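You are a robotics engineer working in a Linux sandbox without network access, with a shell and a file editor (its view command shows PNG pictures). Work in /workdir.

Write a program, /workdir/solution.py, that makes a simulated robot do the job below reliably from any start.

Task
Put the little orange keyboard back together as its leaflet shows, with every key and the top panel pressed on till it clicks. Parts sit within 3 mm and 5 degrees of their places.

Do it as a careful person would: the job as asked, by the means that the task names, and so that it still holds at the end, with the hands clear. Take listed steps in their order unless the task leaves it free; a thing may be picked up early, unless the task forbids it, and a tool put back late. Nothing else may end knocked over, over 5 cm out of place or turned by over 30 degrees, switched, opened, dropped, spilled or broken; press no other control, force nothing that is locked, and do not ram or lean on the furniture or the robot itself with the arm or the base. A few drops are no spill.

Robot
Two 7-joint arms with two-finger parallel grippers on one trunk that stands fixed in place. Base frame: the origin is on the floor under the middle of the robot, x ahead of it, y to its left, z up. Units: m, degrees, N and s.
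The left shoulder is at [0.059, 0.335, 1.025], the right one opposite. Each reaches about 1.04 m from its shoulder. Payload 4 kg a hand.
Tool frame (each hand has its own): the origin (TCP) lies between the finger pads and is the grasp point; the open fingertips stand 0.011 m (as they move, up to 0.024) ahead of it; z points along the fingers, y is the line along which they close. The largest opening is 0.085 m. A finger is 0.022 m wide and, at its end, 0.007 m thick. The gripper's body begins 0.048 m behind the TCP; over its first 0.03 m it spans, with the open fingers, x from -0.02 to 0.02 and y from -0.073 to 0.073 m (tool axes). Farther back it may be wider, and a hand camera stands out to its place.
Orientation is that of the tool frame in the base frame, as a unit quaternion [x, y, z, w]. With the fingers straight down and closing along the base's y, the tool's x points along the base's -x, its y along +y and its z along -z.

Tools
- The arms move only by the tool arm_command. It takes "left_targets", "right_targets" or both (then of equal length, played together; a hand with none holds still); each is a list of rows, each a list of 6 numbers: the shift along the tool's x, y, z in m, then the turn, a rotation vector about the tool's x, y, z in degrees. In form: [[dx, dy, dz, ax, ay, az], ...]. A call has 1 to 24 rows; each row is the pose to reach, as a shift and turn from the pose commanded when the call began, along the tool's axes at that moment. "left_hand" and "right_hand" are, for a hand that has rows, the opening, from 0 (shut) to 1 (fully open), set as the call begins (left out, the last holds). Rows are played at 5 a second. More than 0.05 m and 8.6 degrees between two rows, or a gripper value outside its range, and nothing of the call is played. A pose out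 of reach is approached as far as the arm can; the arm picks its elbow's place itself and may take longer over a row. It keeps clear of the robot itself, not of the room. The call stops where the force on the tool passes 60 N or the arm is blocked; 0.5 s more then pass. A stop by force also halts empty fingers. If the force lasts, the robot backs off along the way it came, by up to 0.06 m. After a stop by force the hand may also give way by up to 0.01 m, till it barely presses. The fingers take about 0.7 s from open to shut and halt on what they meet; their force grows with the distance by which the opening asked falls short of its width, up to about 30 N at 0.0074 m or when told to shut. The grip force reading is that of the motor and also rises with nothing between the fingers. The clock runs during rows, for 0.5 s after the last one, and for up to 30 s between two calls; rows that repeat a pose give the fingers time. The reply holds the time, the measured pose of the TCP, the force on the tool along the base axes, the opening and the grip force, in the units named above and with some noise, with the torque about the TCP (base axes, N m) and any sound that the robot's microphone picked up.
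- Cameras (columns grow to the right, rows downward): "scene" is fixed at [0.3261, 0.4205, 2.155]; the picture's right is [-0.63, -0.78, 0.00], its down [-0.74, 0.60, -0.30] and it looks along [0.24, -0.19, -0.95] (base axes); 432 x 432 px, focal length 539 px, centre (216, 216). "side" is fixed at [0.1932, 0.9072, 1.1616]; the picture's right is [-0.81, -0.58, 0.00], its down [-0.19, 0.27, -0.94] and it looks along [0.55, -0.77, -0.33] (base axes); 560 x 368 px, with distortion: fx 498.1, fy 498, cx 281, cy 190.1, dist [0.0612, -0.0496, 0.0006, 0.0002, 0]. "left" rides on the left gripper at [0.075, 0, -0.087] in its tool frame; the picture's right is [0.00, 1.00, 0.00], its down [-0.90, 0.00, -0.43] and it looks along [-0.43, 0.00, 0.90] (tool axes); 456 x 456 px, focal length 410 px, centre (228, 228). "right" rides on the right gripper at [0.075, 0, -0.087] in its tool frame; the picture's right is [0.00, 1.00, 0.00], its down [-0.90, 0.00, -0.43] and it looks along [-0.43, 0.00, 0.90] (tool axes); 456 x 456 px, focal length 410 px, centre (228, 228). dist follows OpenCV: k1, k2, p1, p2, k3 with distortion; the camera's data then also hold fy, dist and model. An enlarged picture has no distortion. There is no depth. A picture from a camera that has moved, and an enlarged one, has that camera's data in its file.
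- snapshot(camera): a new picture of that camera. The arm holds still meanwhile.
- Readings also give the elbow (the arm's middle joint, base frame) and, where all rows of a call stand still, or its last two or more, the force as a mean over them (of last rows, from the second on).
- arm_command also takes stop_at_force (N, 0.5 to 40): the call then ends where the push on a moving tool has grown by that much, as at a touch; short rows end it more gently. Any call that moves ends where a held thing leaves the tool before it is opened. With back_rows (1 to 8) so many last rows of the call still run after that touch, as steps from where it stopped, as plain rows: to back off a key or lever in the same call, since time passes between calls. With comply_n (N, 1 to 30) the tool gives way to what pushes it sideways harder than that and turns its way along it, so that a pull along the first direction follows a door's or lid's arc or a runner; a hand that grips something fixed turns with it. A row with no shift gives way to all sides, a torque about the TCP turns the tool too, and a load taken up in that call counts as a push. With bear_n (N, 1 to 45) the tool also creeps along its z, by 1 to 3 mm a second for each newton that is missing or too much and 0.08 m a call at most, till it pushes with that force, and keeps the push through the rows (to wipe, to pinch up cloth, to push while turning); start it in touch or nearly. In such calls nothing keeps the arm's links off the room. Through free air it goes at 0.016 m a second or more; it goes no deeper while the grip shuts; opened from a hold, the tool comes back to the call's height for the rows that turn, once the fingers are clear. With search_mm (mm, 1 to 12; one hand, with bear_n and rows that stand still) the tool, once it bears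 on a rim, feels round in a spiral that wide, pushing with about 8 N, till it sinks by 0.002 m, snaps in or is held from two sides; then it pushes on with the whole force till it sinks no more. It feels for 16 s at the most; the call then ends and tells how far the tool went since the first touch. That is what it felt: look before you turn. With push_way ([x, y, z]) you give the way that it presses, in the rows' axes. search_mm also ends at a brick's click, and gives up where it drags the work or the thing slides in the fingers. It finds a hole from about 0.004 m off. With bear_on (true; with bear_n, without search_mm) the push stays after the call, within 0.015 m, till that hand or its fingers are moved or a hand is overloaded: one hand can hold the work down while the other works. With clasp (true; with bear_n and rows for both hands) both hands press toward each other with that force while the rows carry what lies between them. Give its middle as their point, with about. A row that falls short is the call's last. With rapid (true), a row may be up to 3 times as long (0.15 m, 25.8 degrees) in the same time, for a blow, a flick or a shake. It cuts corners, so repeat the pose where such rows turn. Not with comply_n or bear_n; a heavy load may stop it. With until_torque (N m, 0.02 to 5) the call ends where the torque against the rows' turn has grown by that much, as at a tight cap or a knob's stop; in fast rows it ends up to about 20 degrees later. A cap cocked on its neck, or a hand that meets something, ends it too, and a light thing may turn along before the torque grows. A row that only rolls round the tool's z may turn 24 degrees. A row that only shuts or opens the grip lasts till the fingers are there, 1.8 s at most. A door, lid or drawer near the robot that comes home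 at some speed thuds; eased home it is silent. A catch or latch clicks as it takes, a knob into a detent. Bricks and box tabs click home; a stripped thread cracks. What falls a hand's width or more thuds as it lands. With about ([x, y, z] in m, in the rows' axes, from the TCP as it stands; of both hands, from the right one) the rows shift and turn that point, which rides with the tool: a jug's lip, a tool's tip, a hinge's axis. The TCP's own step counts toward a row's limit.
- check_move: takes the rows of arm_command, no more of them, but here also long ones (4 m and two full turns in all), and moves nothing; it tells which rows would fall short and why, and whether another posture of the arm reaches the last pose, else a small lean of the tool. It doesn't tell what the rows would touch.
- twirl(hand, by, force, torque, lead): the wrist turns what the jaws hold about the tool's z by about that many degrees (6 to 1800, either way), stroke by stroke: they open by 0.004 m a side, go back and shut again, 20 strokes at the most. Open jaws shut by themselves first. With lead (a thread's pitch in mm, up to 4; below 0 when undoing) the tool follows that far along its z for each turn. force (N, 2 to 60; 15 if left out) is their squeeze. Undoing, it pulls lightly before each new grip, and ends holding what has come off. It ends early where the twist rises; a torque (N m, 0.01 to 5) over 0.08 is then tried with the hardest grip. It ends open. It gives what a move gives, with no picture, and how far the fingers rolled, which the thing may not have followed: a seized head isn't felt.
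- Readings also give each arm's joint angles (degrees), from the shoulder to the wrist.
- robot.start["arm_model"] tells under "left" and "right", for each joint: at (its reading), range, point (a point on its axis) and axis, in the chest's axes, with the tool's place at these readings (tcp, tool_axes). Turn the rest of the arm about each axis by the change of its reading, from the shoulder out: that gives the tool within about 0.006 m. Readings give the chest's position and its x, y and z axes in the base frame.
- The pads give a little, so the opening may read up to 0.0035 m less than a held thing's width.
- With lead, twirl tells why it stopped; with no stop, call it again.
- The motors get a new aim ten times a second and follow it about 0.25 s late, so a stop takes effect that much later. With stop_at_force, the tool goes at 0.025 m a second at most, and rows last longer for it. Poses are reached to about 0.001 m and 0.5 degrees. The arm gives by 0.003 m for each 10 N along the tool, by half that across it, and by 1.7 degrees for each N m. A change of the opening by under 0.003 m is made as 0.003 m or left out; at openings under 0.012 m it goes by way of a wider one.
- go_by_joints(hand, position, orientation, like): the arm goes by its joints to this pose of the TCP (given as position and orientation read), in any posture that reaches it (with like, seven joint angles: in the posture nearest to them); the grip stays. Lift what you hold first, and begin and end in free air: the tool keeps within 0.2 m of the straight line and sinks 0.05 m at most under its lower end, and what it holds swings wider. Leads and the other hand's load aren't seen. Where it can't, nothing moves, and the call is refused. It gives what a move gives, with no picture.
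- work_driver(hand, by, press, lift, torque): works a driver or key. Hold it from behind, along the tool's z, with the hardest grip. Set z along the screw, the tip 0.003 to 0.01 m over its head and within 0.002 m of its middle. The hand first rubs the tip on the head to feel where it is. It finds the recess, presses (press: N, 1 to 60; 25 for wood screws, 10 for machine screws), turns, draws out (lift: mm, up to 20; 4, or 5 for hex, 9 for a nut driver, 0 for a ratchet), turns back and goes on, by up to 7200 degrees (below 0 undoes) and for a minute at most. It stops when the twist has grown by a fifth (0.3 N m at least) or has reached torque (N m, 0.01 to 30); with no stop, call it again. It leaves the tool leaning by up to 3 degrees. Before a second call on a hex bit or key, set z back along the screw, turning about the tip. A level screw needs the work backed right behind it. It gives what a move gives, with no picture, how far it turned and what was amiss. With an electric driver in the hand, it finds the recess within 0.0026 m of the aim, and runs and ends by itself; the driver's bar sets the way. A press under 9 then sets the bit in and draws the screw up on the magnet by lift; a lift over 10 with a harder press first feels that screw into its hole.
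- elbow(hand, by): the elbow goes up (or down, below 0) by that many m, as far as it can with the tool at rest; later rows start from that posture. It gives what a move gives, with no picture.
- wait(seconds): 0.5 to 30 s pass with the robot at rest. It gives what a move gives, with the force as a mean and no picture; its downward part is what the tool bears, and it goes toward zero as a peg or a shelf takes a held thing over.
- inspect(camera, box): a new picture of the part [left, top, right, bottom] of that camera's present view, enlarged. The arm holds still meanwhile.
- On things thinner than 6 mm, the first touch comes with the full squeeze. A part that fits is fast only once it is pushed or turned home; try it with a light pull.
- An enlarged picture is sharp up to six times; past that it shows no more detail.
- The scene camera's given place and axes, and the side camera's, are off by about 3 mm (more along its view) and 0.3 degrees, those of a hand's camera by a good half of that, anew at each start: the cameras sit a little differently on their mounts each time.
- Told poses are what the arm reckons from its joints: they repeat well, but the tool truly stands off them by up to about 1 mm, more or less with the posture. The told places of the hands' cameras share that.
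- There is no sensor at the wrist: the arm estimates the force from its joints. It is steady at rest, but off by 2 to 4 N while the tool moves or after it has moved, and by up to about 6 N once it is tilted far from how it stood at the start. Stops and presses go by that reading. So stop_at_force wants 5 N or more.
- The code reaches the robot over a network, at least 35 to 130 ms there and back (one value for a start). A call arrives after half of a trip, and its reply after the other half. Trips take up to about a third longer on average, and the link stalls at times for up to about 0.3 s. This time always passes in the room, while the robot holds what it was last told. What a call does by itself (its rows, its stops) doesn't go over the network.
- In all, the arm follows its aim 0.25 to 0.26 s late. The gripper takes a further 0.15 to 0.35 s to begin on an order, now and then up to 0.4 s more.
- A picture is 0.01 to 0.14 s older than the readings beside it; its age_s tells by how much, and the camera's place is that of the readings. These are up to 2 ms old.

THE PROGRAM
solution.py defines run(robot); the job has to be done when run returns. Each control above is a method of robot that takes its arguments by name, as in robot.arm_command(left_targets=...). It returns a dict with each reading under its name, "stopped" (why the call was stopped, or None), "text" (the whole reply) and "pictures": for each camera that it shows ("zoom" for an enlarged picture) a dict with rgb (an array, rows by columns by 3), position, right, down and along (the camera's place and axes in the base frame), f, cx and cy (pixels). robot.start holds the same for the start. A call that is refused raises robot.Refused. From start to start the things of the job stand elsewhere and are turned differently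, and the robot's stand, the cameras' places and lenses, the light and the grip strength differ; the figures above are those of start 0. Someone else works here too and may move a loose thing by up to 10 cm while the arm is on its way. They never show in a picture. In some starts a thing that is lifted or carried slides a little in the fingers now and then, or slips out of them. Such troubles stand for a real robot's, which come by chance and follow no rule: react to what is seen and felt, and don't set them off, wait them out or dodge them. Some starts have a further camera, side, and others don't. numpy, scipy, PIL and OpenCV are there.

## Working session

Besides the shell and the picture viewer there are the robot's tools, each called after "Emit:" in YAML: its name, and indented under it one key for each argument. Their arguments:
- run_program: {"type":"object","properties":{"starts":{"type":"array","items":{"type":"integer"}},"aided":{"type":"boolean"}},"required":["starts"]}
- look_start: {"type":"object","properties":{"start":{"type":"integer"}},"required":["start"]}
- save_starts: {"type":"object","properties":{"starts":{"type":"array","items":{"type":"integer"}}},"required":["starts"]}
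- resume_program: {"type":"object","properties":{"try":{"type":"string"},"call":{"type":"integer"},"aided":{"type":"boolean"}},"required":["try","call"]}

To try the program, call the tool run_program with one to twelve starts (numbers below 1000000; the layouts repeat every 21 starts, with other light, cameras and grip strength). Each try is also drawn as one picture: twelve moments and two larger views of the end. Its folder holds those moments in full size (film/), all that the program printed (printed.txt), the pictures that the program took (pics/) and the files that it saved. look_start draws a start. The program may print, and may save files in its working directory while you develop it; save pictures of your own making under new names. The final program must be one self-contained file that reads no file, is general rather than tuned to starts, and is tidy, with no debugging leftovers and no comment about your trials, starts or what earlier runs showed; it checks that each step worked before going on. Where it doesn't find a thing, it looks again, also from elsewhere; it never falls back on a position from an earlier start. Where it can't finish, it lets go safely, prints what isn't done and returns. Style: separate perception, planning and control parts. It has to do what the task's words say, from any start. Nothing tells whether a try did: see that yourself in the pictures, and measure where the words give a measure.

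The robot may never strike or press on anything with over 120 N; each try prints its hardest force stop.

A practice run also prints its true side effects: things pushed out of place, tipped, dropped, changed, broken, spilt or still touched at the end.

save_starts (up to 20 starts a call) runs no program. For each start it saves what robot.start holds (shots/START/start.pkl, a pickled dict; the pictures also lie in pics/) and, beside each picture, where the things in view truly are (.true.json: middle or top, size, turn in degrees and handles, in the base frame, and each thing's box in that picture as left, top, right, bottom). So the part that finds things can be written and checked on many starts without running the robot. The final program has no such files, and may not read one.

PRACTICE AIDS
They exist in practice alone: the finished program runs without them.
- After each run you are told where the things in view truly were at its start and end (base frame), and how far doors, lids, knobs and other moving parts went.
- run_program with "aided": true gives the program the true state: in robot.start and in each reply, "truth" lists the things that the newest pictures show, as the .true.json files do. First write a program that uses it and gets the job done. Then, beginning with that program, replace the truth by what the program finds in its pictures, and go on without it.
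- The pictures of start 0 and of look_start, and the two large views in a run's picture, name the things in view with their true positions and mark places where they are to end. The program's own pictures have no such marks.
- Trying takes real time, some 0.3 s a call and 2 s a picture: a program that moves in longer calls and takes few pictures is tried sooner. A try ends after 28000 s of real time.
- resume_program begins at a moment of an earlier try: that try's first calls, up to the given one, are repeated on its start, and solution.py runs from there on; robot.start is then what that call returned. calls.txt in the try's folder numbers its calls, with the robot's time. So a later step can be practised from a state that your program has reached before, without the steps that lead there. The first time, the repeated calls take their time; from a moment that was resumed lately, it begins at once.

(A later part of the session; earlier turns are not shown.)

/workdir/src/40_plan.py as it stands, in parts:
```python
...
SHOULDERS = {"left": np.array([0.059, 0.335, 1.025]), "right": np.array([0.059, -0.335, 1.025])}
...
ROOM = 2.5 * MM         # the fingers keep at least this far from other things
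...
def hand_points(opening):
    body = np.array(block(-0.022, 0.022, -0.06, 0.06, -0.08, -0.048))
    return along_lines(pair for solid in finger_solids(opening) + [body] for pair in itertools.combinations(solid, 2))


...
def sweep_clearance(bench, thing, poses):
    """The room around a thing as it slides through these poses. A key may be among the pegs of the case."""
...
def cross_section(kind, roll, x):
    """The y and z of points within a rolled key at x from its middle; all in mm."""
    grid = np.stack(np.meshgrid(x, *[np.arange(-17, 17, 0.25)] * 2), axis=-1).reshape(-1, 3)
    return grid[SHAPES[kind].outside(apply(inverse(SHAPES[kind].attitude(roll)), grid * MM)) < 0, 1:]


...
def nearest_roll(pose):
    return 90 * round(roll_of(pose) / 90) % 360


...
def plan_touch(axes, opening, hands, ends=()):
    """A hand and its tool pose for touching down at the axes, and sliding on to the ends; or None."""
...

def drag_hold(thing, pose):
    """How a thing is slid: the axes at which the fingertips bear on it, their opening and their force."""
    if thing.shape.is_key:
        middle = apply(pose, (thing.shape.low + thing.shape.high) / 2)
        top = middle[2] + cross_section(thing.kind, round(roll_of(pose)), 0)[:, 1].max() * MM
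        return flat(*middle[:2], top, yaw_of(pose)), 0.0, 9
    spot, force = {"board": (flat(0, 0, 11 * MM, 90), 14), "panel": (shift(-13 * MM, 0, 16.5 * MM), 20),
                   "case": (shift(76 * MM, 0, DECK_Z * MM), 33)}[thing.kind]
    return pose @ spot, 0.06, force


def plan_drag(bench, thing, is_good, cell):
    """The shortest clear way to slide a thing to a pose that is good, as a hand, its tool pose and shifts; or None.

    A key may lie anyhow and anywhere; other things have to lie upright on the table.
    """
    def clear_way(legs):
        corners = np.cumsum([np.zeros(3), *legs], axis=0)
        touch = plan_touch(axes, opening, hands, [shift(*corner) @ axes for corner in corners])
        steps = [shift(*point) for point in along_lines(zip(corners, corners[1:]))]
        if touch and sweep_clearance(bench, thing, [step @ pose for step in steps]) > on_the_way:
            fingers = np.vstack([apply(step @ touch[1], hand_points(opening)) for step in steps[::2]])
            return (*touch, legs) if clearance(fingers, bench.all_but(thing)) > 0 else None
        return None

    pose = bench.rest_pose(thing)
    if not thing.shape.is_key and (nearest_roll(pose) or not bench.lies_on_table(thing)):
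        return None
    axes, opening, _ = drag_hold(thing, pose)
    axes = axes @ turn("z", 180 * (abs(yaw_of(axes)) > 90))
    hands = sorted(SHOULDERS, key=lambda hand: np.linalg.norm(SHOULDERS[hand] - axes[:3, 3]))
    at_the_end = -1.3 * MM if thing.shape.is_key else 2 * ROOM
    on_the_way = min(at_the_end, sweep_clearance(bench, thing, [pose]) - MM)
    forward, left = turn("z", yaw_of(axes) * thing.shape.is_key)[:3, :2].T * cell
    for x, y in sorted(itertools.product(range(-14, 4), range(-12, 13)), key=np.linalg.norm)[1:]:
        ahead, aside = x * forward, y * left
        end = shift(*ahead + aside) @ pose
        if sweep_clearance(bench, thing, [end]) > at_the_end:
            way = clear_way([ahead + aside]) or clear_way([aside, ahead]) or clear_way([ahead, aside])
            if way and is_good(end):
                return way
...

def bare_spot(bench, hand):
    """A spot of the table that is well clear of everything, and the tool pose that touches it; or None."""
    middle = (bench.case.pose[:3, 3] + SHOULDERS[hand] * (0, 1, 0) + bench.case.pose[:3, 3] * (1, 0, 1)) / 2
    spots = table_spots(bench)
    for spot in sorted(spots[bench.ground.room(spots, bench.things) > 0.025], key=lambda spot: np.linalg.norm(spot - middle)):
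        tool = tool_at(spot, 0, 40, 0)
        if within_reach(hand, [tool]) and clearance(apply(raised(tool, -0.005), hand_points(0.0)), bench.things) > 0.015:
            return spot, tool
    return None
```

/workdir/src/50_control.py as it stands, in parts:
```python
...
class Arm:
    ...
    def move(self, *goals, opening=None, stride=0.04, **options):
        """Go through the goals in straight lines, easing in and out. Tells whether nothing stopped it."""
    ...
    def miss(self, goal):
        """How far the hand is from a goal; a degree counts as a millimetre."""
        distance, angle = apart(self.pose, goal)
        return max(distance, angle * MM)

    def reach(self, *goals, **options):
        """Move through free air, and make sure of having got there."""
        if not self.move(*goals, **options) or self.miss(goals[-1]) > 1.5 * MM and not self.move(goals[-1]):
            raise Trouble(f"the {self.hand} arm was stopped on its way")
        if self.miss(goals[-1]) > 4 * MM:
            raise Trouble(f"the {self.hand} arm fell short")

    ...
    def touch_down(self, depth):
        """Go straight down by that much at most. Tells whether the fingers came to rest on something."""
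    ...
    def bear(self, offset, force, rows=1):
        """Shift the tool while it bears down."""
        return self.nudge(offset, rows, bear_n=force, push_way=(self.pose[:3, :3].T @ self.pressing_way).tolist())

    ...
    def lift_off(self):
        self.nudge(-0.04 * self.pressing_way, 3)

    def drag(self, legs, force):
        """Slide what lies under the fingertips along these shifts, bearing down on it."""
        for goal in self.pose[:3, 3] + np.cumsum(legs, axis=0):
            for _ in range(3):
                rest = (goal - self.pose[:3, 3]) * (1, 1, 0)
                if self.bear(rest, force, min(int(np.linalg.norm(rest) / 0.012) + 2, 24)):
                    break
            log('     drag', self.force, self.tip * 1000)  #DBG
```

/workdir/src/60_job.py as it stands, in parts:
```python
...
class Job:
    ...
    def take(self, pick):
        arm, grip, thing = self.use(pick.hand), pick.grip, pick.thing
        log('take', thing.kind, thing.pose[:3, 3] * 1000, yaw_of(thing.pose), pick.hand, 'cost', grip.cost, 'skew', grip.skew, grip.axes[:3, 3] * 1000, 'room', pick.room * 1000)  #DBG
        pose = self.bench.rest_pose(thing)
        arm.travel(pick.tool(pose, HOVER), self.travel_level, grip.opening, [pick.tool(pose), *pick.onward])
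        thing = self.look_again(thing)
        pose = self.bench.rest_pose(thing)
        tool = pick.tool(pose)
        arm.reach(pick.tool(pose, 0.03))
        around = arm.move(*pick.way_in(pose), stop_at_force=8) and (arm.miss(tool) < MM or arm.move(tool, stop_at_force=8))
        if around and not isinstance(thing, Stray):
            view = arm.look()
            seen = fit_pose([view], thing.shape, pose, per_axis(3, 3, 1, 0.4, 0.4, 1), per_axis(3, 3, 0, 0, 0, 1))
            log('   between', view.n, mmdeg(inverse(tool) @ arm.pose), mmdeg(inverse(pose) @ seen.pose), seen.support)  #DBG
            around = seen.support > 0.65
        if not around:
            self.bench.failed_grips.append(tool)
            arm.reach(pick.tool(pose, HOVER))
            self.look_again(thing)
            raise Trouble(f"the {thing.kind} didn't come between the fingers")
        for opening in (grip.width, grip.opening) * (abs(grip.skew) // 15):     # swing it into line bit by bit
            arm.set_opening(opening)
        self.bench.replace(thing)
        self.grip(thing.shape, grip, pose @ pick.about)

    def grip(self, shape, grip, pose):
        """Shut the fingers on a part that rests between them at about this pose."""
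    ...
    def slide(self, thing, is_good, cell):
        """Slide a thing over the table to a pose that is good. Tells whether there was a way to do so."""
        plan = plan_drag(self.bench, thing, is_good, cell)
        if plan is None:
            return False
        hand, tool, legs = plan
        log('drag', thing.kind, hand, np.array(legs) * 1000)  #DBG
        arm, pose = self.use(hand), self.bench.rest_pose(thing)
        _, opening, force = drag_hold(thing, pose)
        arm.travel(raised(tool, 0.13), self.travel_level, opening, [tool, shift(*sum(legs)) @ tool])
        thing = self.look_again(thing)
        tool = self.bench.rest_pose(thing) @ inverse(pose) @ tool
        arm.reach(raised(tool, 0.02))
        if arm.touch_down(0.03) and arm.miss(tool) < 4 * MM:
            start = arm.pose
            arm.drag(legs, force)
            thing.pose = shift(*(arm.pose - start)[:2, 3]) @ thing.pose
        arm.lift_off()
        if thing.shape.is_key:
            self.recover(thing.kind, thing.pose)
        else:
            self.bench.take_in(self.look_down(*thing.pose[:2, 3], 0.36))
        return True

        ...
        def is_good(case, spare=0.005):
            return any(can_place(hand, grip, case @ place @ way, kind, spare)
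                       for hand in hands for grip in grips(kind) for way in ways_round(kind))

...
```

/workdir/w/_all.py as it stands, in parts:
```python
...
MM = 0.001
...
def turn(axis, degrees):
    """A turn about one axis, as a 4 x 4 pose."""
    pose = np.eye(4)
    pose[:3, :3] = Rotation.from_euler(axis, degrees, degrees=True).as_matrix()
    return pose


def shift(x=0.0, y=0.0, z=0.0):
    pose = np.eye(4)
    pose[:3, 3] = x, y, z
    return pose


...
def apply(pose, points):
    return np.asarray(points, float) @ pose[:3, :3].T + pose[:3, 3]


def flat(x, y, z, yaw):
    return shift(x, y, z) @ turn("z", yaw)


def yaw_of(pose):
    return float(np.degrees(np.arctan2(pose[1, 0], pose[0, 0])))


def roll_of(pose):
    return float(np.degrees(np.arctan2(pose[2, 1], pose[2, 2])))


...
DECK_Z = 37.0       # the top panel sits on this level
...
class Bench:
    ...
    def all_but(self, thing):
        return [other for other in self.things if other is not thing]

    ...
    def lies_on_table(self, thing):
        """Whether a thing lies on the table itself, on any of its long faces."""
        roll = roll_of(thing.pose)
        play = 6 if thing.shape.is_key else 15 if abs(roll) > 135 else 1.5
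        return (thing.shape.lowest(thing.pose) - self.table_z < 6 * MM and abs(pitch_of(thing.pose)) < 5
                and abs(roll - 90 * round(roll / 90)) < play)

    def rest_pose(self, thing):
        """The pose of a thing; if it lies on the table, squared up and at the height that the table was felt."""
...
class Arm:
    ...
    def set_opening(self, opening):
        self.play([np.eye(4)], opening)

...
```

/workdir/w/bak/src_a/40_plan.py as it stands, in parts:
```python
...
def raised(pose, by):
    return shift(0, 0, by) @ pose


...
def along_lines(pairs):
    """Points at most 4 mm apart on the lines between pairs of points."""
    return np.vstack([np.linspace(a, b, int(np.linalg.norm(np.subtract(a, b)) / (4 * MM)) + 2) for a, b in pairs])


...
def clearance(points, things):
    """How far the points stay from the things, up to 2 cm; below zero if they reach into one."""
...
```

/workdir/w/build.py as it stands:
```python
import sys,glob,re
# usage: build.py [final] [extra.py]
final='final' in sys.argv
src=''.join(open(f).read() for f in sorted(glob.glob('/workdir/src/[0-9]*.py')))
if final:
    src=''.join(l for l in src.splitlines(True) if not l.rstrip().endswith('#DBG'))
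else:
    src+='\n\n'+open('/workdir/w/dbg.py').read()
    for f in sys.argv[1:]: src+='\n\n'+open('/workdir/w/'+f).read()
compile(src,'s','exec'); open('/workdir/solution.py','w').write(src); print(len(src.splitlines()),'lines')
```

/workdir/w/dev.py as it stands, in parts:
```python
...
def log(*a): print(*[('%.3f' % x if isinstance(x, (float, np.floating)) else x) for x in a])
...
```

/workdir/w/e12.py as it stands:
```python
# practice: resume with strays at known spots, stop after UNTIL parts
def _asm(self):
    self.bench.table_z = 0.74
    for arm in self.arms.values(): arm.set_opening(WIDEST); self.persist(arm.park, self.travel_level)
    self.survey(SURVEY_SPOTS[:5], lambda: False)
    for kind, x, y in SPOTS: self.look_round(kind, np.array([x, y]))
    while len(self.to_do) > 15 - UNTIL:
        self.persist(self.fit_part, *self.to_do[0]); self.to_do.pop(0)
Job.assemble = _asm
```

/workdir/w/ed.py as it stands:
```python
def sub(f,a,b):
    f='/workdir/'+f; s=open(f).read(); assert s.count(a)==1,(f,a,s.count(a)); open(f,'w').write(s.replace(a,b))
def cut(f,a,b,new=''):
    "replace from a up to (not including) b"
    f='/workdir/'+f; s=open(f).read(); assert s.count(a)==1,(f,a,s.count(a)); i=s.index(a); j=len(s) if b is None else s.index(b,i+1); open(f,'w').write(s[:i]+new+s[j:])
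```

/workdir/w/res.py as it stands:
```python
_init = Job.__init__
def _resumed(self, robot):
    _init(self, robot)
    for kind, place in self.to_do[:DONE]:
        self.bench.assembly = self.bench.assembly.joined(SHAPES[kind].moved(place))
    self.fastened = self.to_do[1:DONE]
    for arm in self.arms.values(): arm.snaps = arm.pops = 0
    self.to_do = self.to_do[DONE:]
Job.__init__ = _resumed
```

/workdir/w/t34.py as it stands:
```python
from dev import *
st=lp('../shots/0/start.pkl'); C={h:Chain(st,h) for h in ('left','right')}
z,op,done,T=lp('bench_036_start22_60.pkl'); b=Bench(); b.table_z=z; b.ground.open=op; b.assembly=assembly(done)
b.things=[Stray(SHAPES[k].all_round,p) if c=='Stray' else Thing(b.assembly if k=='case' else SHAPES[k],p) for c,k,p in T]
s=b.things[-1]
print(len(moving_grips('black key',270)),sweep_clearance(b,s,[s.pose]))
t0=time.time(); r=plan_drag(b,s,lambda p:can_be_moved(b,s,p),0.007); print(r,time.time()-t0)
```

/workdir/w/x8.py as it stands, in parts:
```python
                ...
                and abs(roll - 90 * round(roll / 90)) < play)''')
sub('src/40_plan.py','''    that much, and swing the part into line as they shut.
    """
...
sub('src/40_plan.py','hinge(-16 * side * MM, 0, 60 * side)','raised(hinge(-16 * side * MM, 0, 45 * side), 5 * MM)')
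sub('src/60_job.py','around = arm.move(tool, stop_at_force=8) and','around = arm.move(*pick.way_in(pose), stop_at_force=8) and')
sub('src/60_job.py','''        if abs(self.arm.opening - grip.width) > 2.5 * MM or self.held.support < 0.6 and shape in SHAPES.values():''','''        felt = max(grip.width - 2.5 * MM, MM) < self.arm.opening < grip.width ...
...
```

View /workdir/w/a.png

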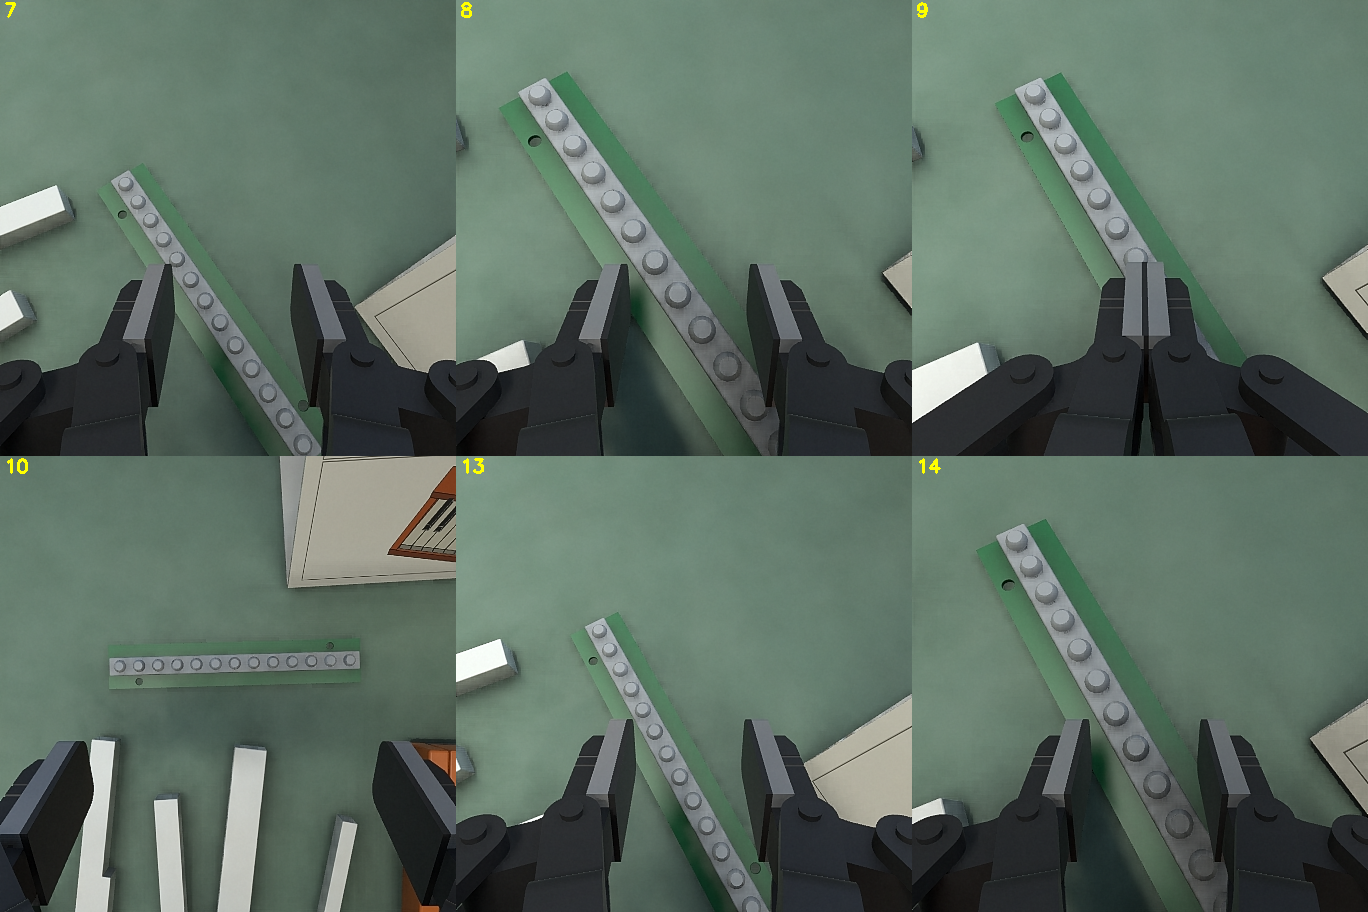

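```bash
cd /workdir; grep -n " take\| grip" runs/044_start49/trace.txt | head -16 | cut -c1-170; python3 - <<'E'
import sys; sys.path.insert(0,'w')
from ed import *
P='src/40_plan.py'; J='src/60_job.py'; C='src/50_control.py'
cut(P,'def drag_hold(','def bare_spot(','''def drag_hold(thing, pose):
    """How a thing is slid: the axes at which the fingertips touch it, their opening and the force they bear down with.

    They don't bear on the case, but hook over its back edge.
    """
    if thing.shape.is_key:
        middle = apply(pose, (thing.shape.low + thing.shape.high) / 2)
        top = middle[2] + cross_section(thing.kind, round(roll_of(pose)), 0)[:, 1].max() * MM
        return flat(*middle[:2], top, yaw_of(pose)), 0.0, 9
    spot, opening, force = {"board": (flat(0, 0, 11 * MM, 90), 0.06, 14), "panel": (shift(-13 * MM, 0, 16.5 * MM), 0.06, 20),
                            "case": (shift(92.5 * MM, 0, DECK_Z * MM), 0.075, 0)}[thing.kind]
    return pose @ spot, opening, force


def drag_ways(axes, cell, hooked):
    """Shifts on a grid along the axes, the shortest first; each as its ways, straight or round a corner."""
    for x, y in sorted(itertools.product(range(-14, 4), range(-12, 13)), key=np.linalg.norm)[1:]:
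        ahead, aside = (turn("z", yaw_of(axes))[:3, :2] * (x, y) * cell).T
        if not hooked:
            yield [[ahead + aside], [aside, ahead], [ahead, aside]]
        elif abs(y) < -0.3 * x:
            yield [[ahead + aside]]


def plan_drag(bench, thing, is_good, cell):
    """The shortest clear way to slide a thing to a pose that is good, as a hand, its tool pose and shifts; or None.

    A key may lie anyhow and anywhere; other things have to lie upright on the table.
    """
    def clear_way(legs):
        corners = np.cumsum([np.zeros(3), *legs], axis=0)
        ends = [shift(*corner) @ axes for corner in corners] + [axes @ shift(x=0.02)] * (force == 0)
        touch = plan_touch(axes, opening, hands, ends)
        steps = [shift(*point) for point in along_lines(zip(corners, corners[1:]))]
        if touch and sweep_clearance(bench, thing, [step @ pose for step in steps]) > on_the_way:
            fingers = np.vstack([apply(step @ touch[1], hand_points(opening)) for step in steps[::2]])
            return (*touch, legs) if clearance(fingers, bench.all_but(thing)) > 0 else None
        return None

    pose = bench.rest_pose(thing)
    if not thing.shape.is_key and (nearest_roll(pose) or not bench.lies_on_table(thing)):
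        return None
    axes, opening, force = drag_hold(thing, pose)
    axes = axes @ turn("z", 180 * (abs(yaw_of(axes)) > 90))
    hands = sorted(SHOULDERS, key=lambda hand: np.linalg.norm(SHOULDERS[hand] - axes[:3, 3]))
    at_the_end = -1.3 * MM if thing.shape.is_key else 2 * ROOM
    on_the_way = min(at_the_end, sweep_clearance(bench, thing, [pose]) - MM)
    for ways in drag_ways(axes, cell, hooked=force == 0):
        end = shift(*sum(ways[0])) @ pose
        if sweep_clearance(bench, thing, [end]) > at_the_end:
            way = next(filter(None, map(clear_way, ways)), None)
            if way and is_good(end):
                return way
    return None


''')
cut(C,'    def drag(self, legs, force):',None,'''    def drag(self, tool, legs, force):
        """Bear on a thing, which the fingertips touch at this tool pose, and slide it. Gives how far they went."""
        self.reach(raised(tool, 0.02))
        if not self.touch_down(0.03) or self.miss(tool) > 4 * MM:
            return np.zeros(2)
        for goal in self.pose[:3, 3] + np.cumsum(legs, axis=0):
            for _ in range(3):
                rest = (goal - self.pose[:3, 3]) * (1, 1, 0)
                if self.bear(rest, force, min(int(np.linalg.norm(rest) / 0.012) + 2, 24)):
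                    break
            log('     drag', self.force, self.tip * 1000)  #DBG
        return (self.pose - tool)[:2, 3]

    def rake(self, tool, leg):
        """Hook the fingers over an edge, which their tips touch at this tool pose, and draw it. Gives how far it went."""
        hooked = tool @ shift(z=0.014)
        behind = shift(*-0.007 * leg / np.linalg.norm(leg)) @ hooked
        self.reach(raised(behind, 0.025))
        if not self.move(behind, stop_at_force=7):
            return np.zeros(2)
        self.move(shift(*leg) @ hooked, stop_at_force=25)
        log('     rake', self.force, self.tip * 1000, (self.pose - hooked)[:3, 3] * 1000)  #DBG
        return (self.pose - hooked)[:2, 3]
''')
cut(J,'''        arm.reach(raised(tool, 0.02))
        if arm.touch_down(0.03)''','''        arm.lift_off()
        if thing.shape''','''        thing.pose = shift(*arm.drag(tool, legs, force) if force else arm.rake(tool, *legs)) @ thing.pose
''')
E
cd w; OMP_NUM_THREADS=1 python3 t5.py | cut -d' ' -f1,3- | sed 's/board.*keys/../'; OMP_NUM_THREADS=1 python3 t34.py | tail -1; grep -n "snapshot" ../runs/044_start47/calls.txt | sed -n 147p
```

```text
26:  86.8 l [828 287 890] yaw 59 w 85.2 J [ 24  69  20  34  27  70 -86] E [ 42  17 117] F [ 3 -1 -2] travel take persist
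27:  88.2 l [828 287 847] yaw 59 w 38.4 J [ 25  72  21  36  27  67 -89] E [ 43  17 115] F [ 4 -1 -1] travel take
28:  89.9 l [826 288 798] yaw 60 w 38.4 J [ 26  75  22  38  27  62 -93] E [ 43  16 113] F [ 2 -1 -1] take persist
29:  91.7 l [826 288 768] yaw 60 w 38.4 J [ 25  78  22  38  27  60 -94] E [ 44  16 111] F [ 2 -2 -2] take persist
30:  93.8 l [829 287 775] yaw 60 w 13.6 J [ 25  77  22  37  27  61 -94] E [ 44  16 112] F [ 4 -1  6] set_opening take persist
31:  95.7 l [829 287 775] yaw 60 w 38.4 J [ 25  77  22  38  26  61 -94] E [ 43  16 112] F [ 3 -1 -1] set_opening take persist
32:  96.9 l [829 287 775] yaw 60 w 13.6 J [ 25  77  22  38  27  61 -94] E [ 43  16 112] F [ 3 -1  0] set_opening take persist
33:  98.3 l [829 287 775] yaw 60 w 38.4 J [ 25  77  22  38  27  61 -94] E [ 43  16 112] F [ 4 -1  0] set_opening take persist
34:  99.8 l [829 287 775] yaw 60 w 0.0 J [ 25  77  22  38  27  61 -94] E [ 43  16 112] F [ 4  0 -1] set_opening grip take
35: 101.4 l [829 287 775] yaw 60 w 38.0 J [ 25  77  22  38  27  61 -94] E [ 43  16 112] F [ 4  0 -1] set_opening let_go grip
36: 102.3 l [826 289 798] yaw 60 w 38.0 J [ 25  75  22  38  26  63 -92] E [ 43  16 113] F [ 4 -2 -1] let_go grip take
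42: 149.1 l [837 285 890] yaw 61 w 85.2 J [ 23  73  21  24  24  76 -84] E [ 43  18 114] F [ 3 -1 -1] travel take persist
43: 151.1 l [838 284 847] yaw 62 w 34.8 J [ 24  76  22  26  24  73 -88] E [ 44  17 112] F [ 4 -2 -1] travel take
44: 152.9 l [839 285 798] yaw 61 w 34.8 J [ 23  79  19  28  27  69 -91] E [ 44  17 110] F [ 3  0 -2] take persist
45: 154.7 l [838 284 768] yaw 61 w 34.8 J [ 23  82  20  28  27  68 -93] E [ 44  17 108] F [4 0 0] take persist
46: 156.3 l [838 284 770] yaw 61 w 13.2 J [ 24  81  20  28  28  67 -93] E [ 44  17 109] F [ 4 -2  2] set_opening take persist
0 case [0.67 0.09] 5 .. [2.71 4.64 4.66] panel False ('right', [[1.0, -20.0], [-100.0, -5.0]]) 0.5s
1 case [0.71 0.08] 1 .. [2.03 5.08 5.11] CASE panel [[-24.0, -0.0]] panel False ('right', [[-70.0, 17.0]]) 0.3s
2 case [0.7  0.09] 3 .. [4.09 5.19 5.37] CASE panel [[-16.0, -1.0]] panel False ('right', [[-120.0, -2.0]]) 0.5s
3 case [0.7 0.1] -2 .. [5.83 6.26 6.4 ] panel False ('right', [[-100.0, 20.0]]) 0.4s
4 case [0.69 0.08] 3 .. [1.69 7.93 8.03] panel False ('right', [[-120.0, -2.0]]) 0.6s
5 case [0.73 0.08] -1 .. [2.03 2.03 2.03] CASE panel [[-24.0, 0.0]] panel False ('right', [[-120.0, 10.0]]) 0.7s
6 case [0.68 0.1 ] -7 .. [4.9  5.34 5.64] panel False ('right', [[-100.0, 0.0]]) 0.3s
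7 case [0.69 0.08] -2 .. [3.75 5.11 5.11] panel False ('right', [[-100.0, 2.0]]) 0.4s
8 case [0.73 0.11] 1 .. [2.03 2.03 5.51] CASE panel [[-48.0, -1.0]] panel False ('right', [[-119.0, 26.0]]) 0.7s
9 case [0.69 0.1 ] 8 .. [2.03 4.09 5.13] CASE panel [[-38.0, -13.0]] panel False ('right', [[-86.0, 51.0]]) 0.5s
10 case [0.69 0.09] -5 .. [2.03 4.09 4.44] panel False ('right', [[-0.0, -120.0], [-100.0, -0.0]]) 0.8s
11 case [0.72 0.11] -3 .. [2.03 6.75 7.17] CASE panel [[-16.0, 1.0]] panel False ('right', [[-140.0, -2.0]]) 0.6s
12 case [0.72 0.1 ] -5 .. [2.03 4.35 5.95] panel False ('right', [[-79.0, 10.0]]) 0.4s
13 case [0.69 0.09] -6 .. [-0.63  2.03  3.89] panel False ('right', [[-102.0, -8.0]]) 0.6s
14 case [0.7  0.08] 0 .. [-2.22  4.09  4.72] panel False ('right', [[-99.0, 14.0]]) 0.5s
15 case [0.67 0.09] -11 .. [-1000.       5.       5.02] panel False ('right', [[-100.0, -3.0]]) 0.3s
16 case [0.73 0.09] 4 .. [ 2.03  2.03 11.41] CASE panel [[-56.0, -4.0]] panel False ('right', [[-79.0, 23.0]]) 0.4s
17 case [0.67 0.09] 4 .. [4.47 5.82 5.99] panel True ('right', [[-18.0, 9.0]]) 0.1s
18 case [0.69 0.1 ] -6 .. [4.85 5.05 6.36] panel False ('right', [[-139.0, -12.0]]) 0.6s
19 case [0.73 0.09] -11 CASE .. [-1000.       3.14     3.14] panel False ('right', [[-120.0, -10.0]]) 0.6s
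       [ 0.  ,  0.  ,  0.  ,  1.  ]]), [array([-0.01, -0.  ,  0.  ])]) 3.236478567123413
517:517 711.9 s snapshot
```

```bash
cd /workdir; python3 - <<'E'
import sys; sys.path.insert(0,'w')
from ed import *
J='src/60_job.py'
sub(J,'''        for opening in (grip.width, grip.opening) * (abs(grip.skew) // 15):     # swing it into line bit by bit
            arm.set_opening(opening)
''','''        for _ in range(abs(grip.skew) // 15):     # swing it into line bit by bit
            arm.set_opening(grip.width)
            arm.set_opening(grip.opening)
            if arm.miss(tool) > 1.5 * MM:
                arm.move(tool, stop_at_force=8)
''')
E
cat > w/n.py <<'E'
DONE=14
UNTIL=15
SPOTS=[]
E
python3 w/build.py n.py res.py e12.py
```

```text
2368 lines
```

Emit:
resume_program:
  try: "044_start47"
  call: 517

```text
start 47: the program ran to its end; ended at 857 s after 84 calls; force stops 0; side effects: none; picture: runs/045_start47/film.png
truly, at the start (base frame, m): keyboard case middle [0.726, 0.082, 0.764], turned -91.0 degrees; contact board middle [0.864, 0.247, 0.745], turned -82.0 degrees; black key middle [0.63, 0.464, 0.753], turned -84.0 degrees; black key middle [0.615, 0.515, 0.753], turned -93.0 degrees; black key middle [0.724, -0.269, 0.753], turned -80.0 degrees; black key middle [0.741, -0.316, 0.753], turned -75.0 degrees; black key middle [0.664, -0.369, 0.753], turned -89.0 degrees; white key middle [0.728, -0.122, 0.748], turned -89.0 degrees; white key middle [0.738, 0.253, 0.748], turned -86.0 degrees; white key middle [0.742, 0.372, 0.748], turned -89.0 degrees; white key middle [0.698, 0.419, 0.748], turned -97.0 degrees; white key middle [0.693, -0.074, 0.748], turned -88.0 degrees; white key middle [0.711, -0.223, 0.748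], turned -92.0 degrees; white key middle [0.701, -0.181, 0.748], turned -90.0 degrees; white key middle [0.732, 0.332, 0.748], turned -90.0 degrees; top panel middle [0.875, -0.21, 0.749], turned -95.0 degrees
truly, at the end (base frame, m): keyboard case middle [0.706, 0.081, 0.764], turned -91.0 degrees; contact board middle [0.711, 0.081, 0.753], turned -90.0 degrees; black key middle [0.714, 0.151, 0.773], turned -91.0 degrees; black key middle [0.713, 0.034, 0.773], turned -91.0 degrees; black key middle [0.714, 0.128, 0.773], turned -90.0 degrees; black key middle [0.714, 0.081, 0.773], turned -91.0 degrees; black key middle [0.713, 0.057, 0.773], turned -90.0 degrees; white key middle [0.69, 0.093, 0.768], turned -91.0 degrees; white key middle [0.691, 0.14, 0.768], turned -90.0 degrees; white key middle [0.689, 0.022, 0.768], turned -91.0 degrees; white key middle [0.691, 0.163, 0.768], turned -91.0 degrees; white key middle [0.69, 0.069, 0.768], turned -91.0 degrees; white key middle [0.69, 0.046, 0.768], turned -91.0 degrees; white key middle [0.69, 0.116, 0.768], turned -91.0 degrees; white key middle [0.689, -0.001, 0.768], turned -91.0 degrees; top panel middle [0.77, 0.08, 0.787], turned -91.0 degrees
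```

```bash
cd /workdir; grep -n "drag\|rake\|take\|TROU" runs/045_start47/log.txt | cut -c1-200; grep -n "rake" runs/045_start47/trace.txt | cut -c1-150; awk 'length>120' solution.py | wc -l; awk 'length>130' solution.py | grep -v DBG | wc -l
```

```text
12:drag case left [[-24.     0.34   0.  ]]
16:     rake [5.2 1.2 1.5] [803.28  79.96 768.28] [-23.05  -0.35   3.38]
18:drag panel right [[-119.57   10.15    0.  ]]
23:     drag [ 6.3 -0.1 15.8] [ 745.76 -199.94  756.8 ]
24:take panel [ 760.92 -202.63  738.57] -12.169 right cost 3.125 skew 0 [  0.  -30.    7.5] room 13.046
23: 763.3 l [835  80 807] yaw 0 w 75.1 J [ 22  65   2  50  14  38 -30] E [ 41  19 120] F [0 0 2] rake slide bring_case_within_reach
24: 764.9 l [836  80 783] yaw 0 w 75.1 J [ 22  67   2  49  14  36 -31] E [ 42  19 119] F [0 2 2] rake slide bring_case_within_reach
25: 766.9 l [806  80 786] yaw 0 w 75.1 J [ 24  62   4  60  15  31 -33] E [ 40  18 122] F [5 1 2] rake slide bring_case_within_reach
33
3
```

```bash
cd /workdir; cp -r src w/bak/src_j; python3 w/build.py
```

```text
2341 lines
```

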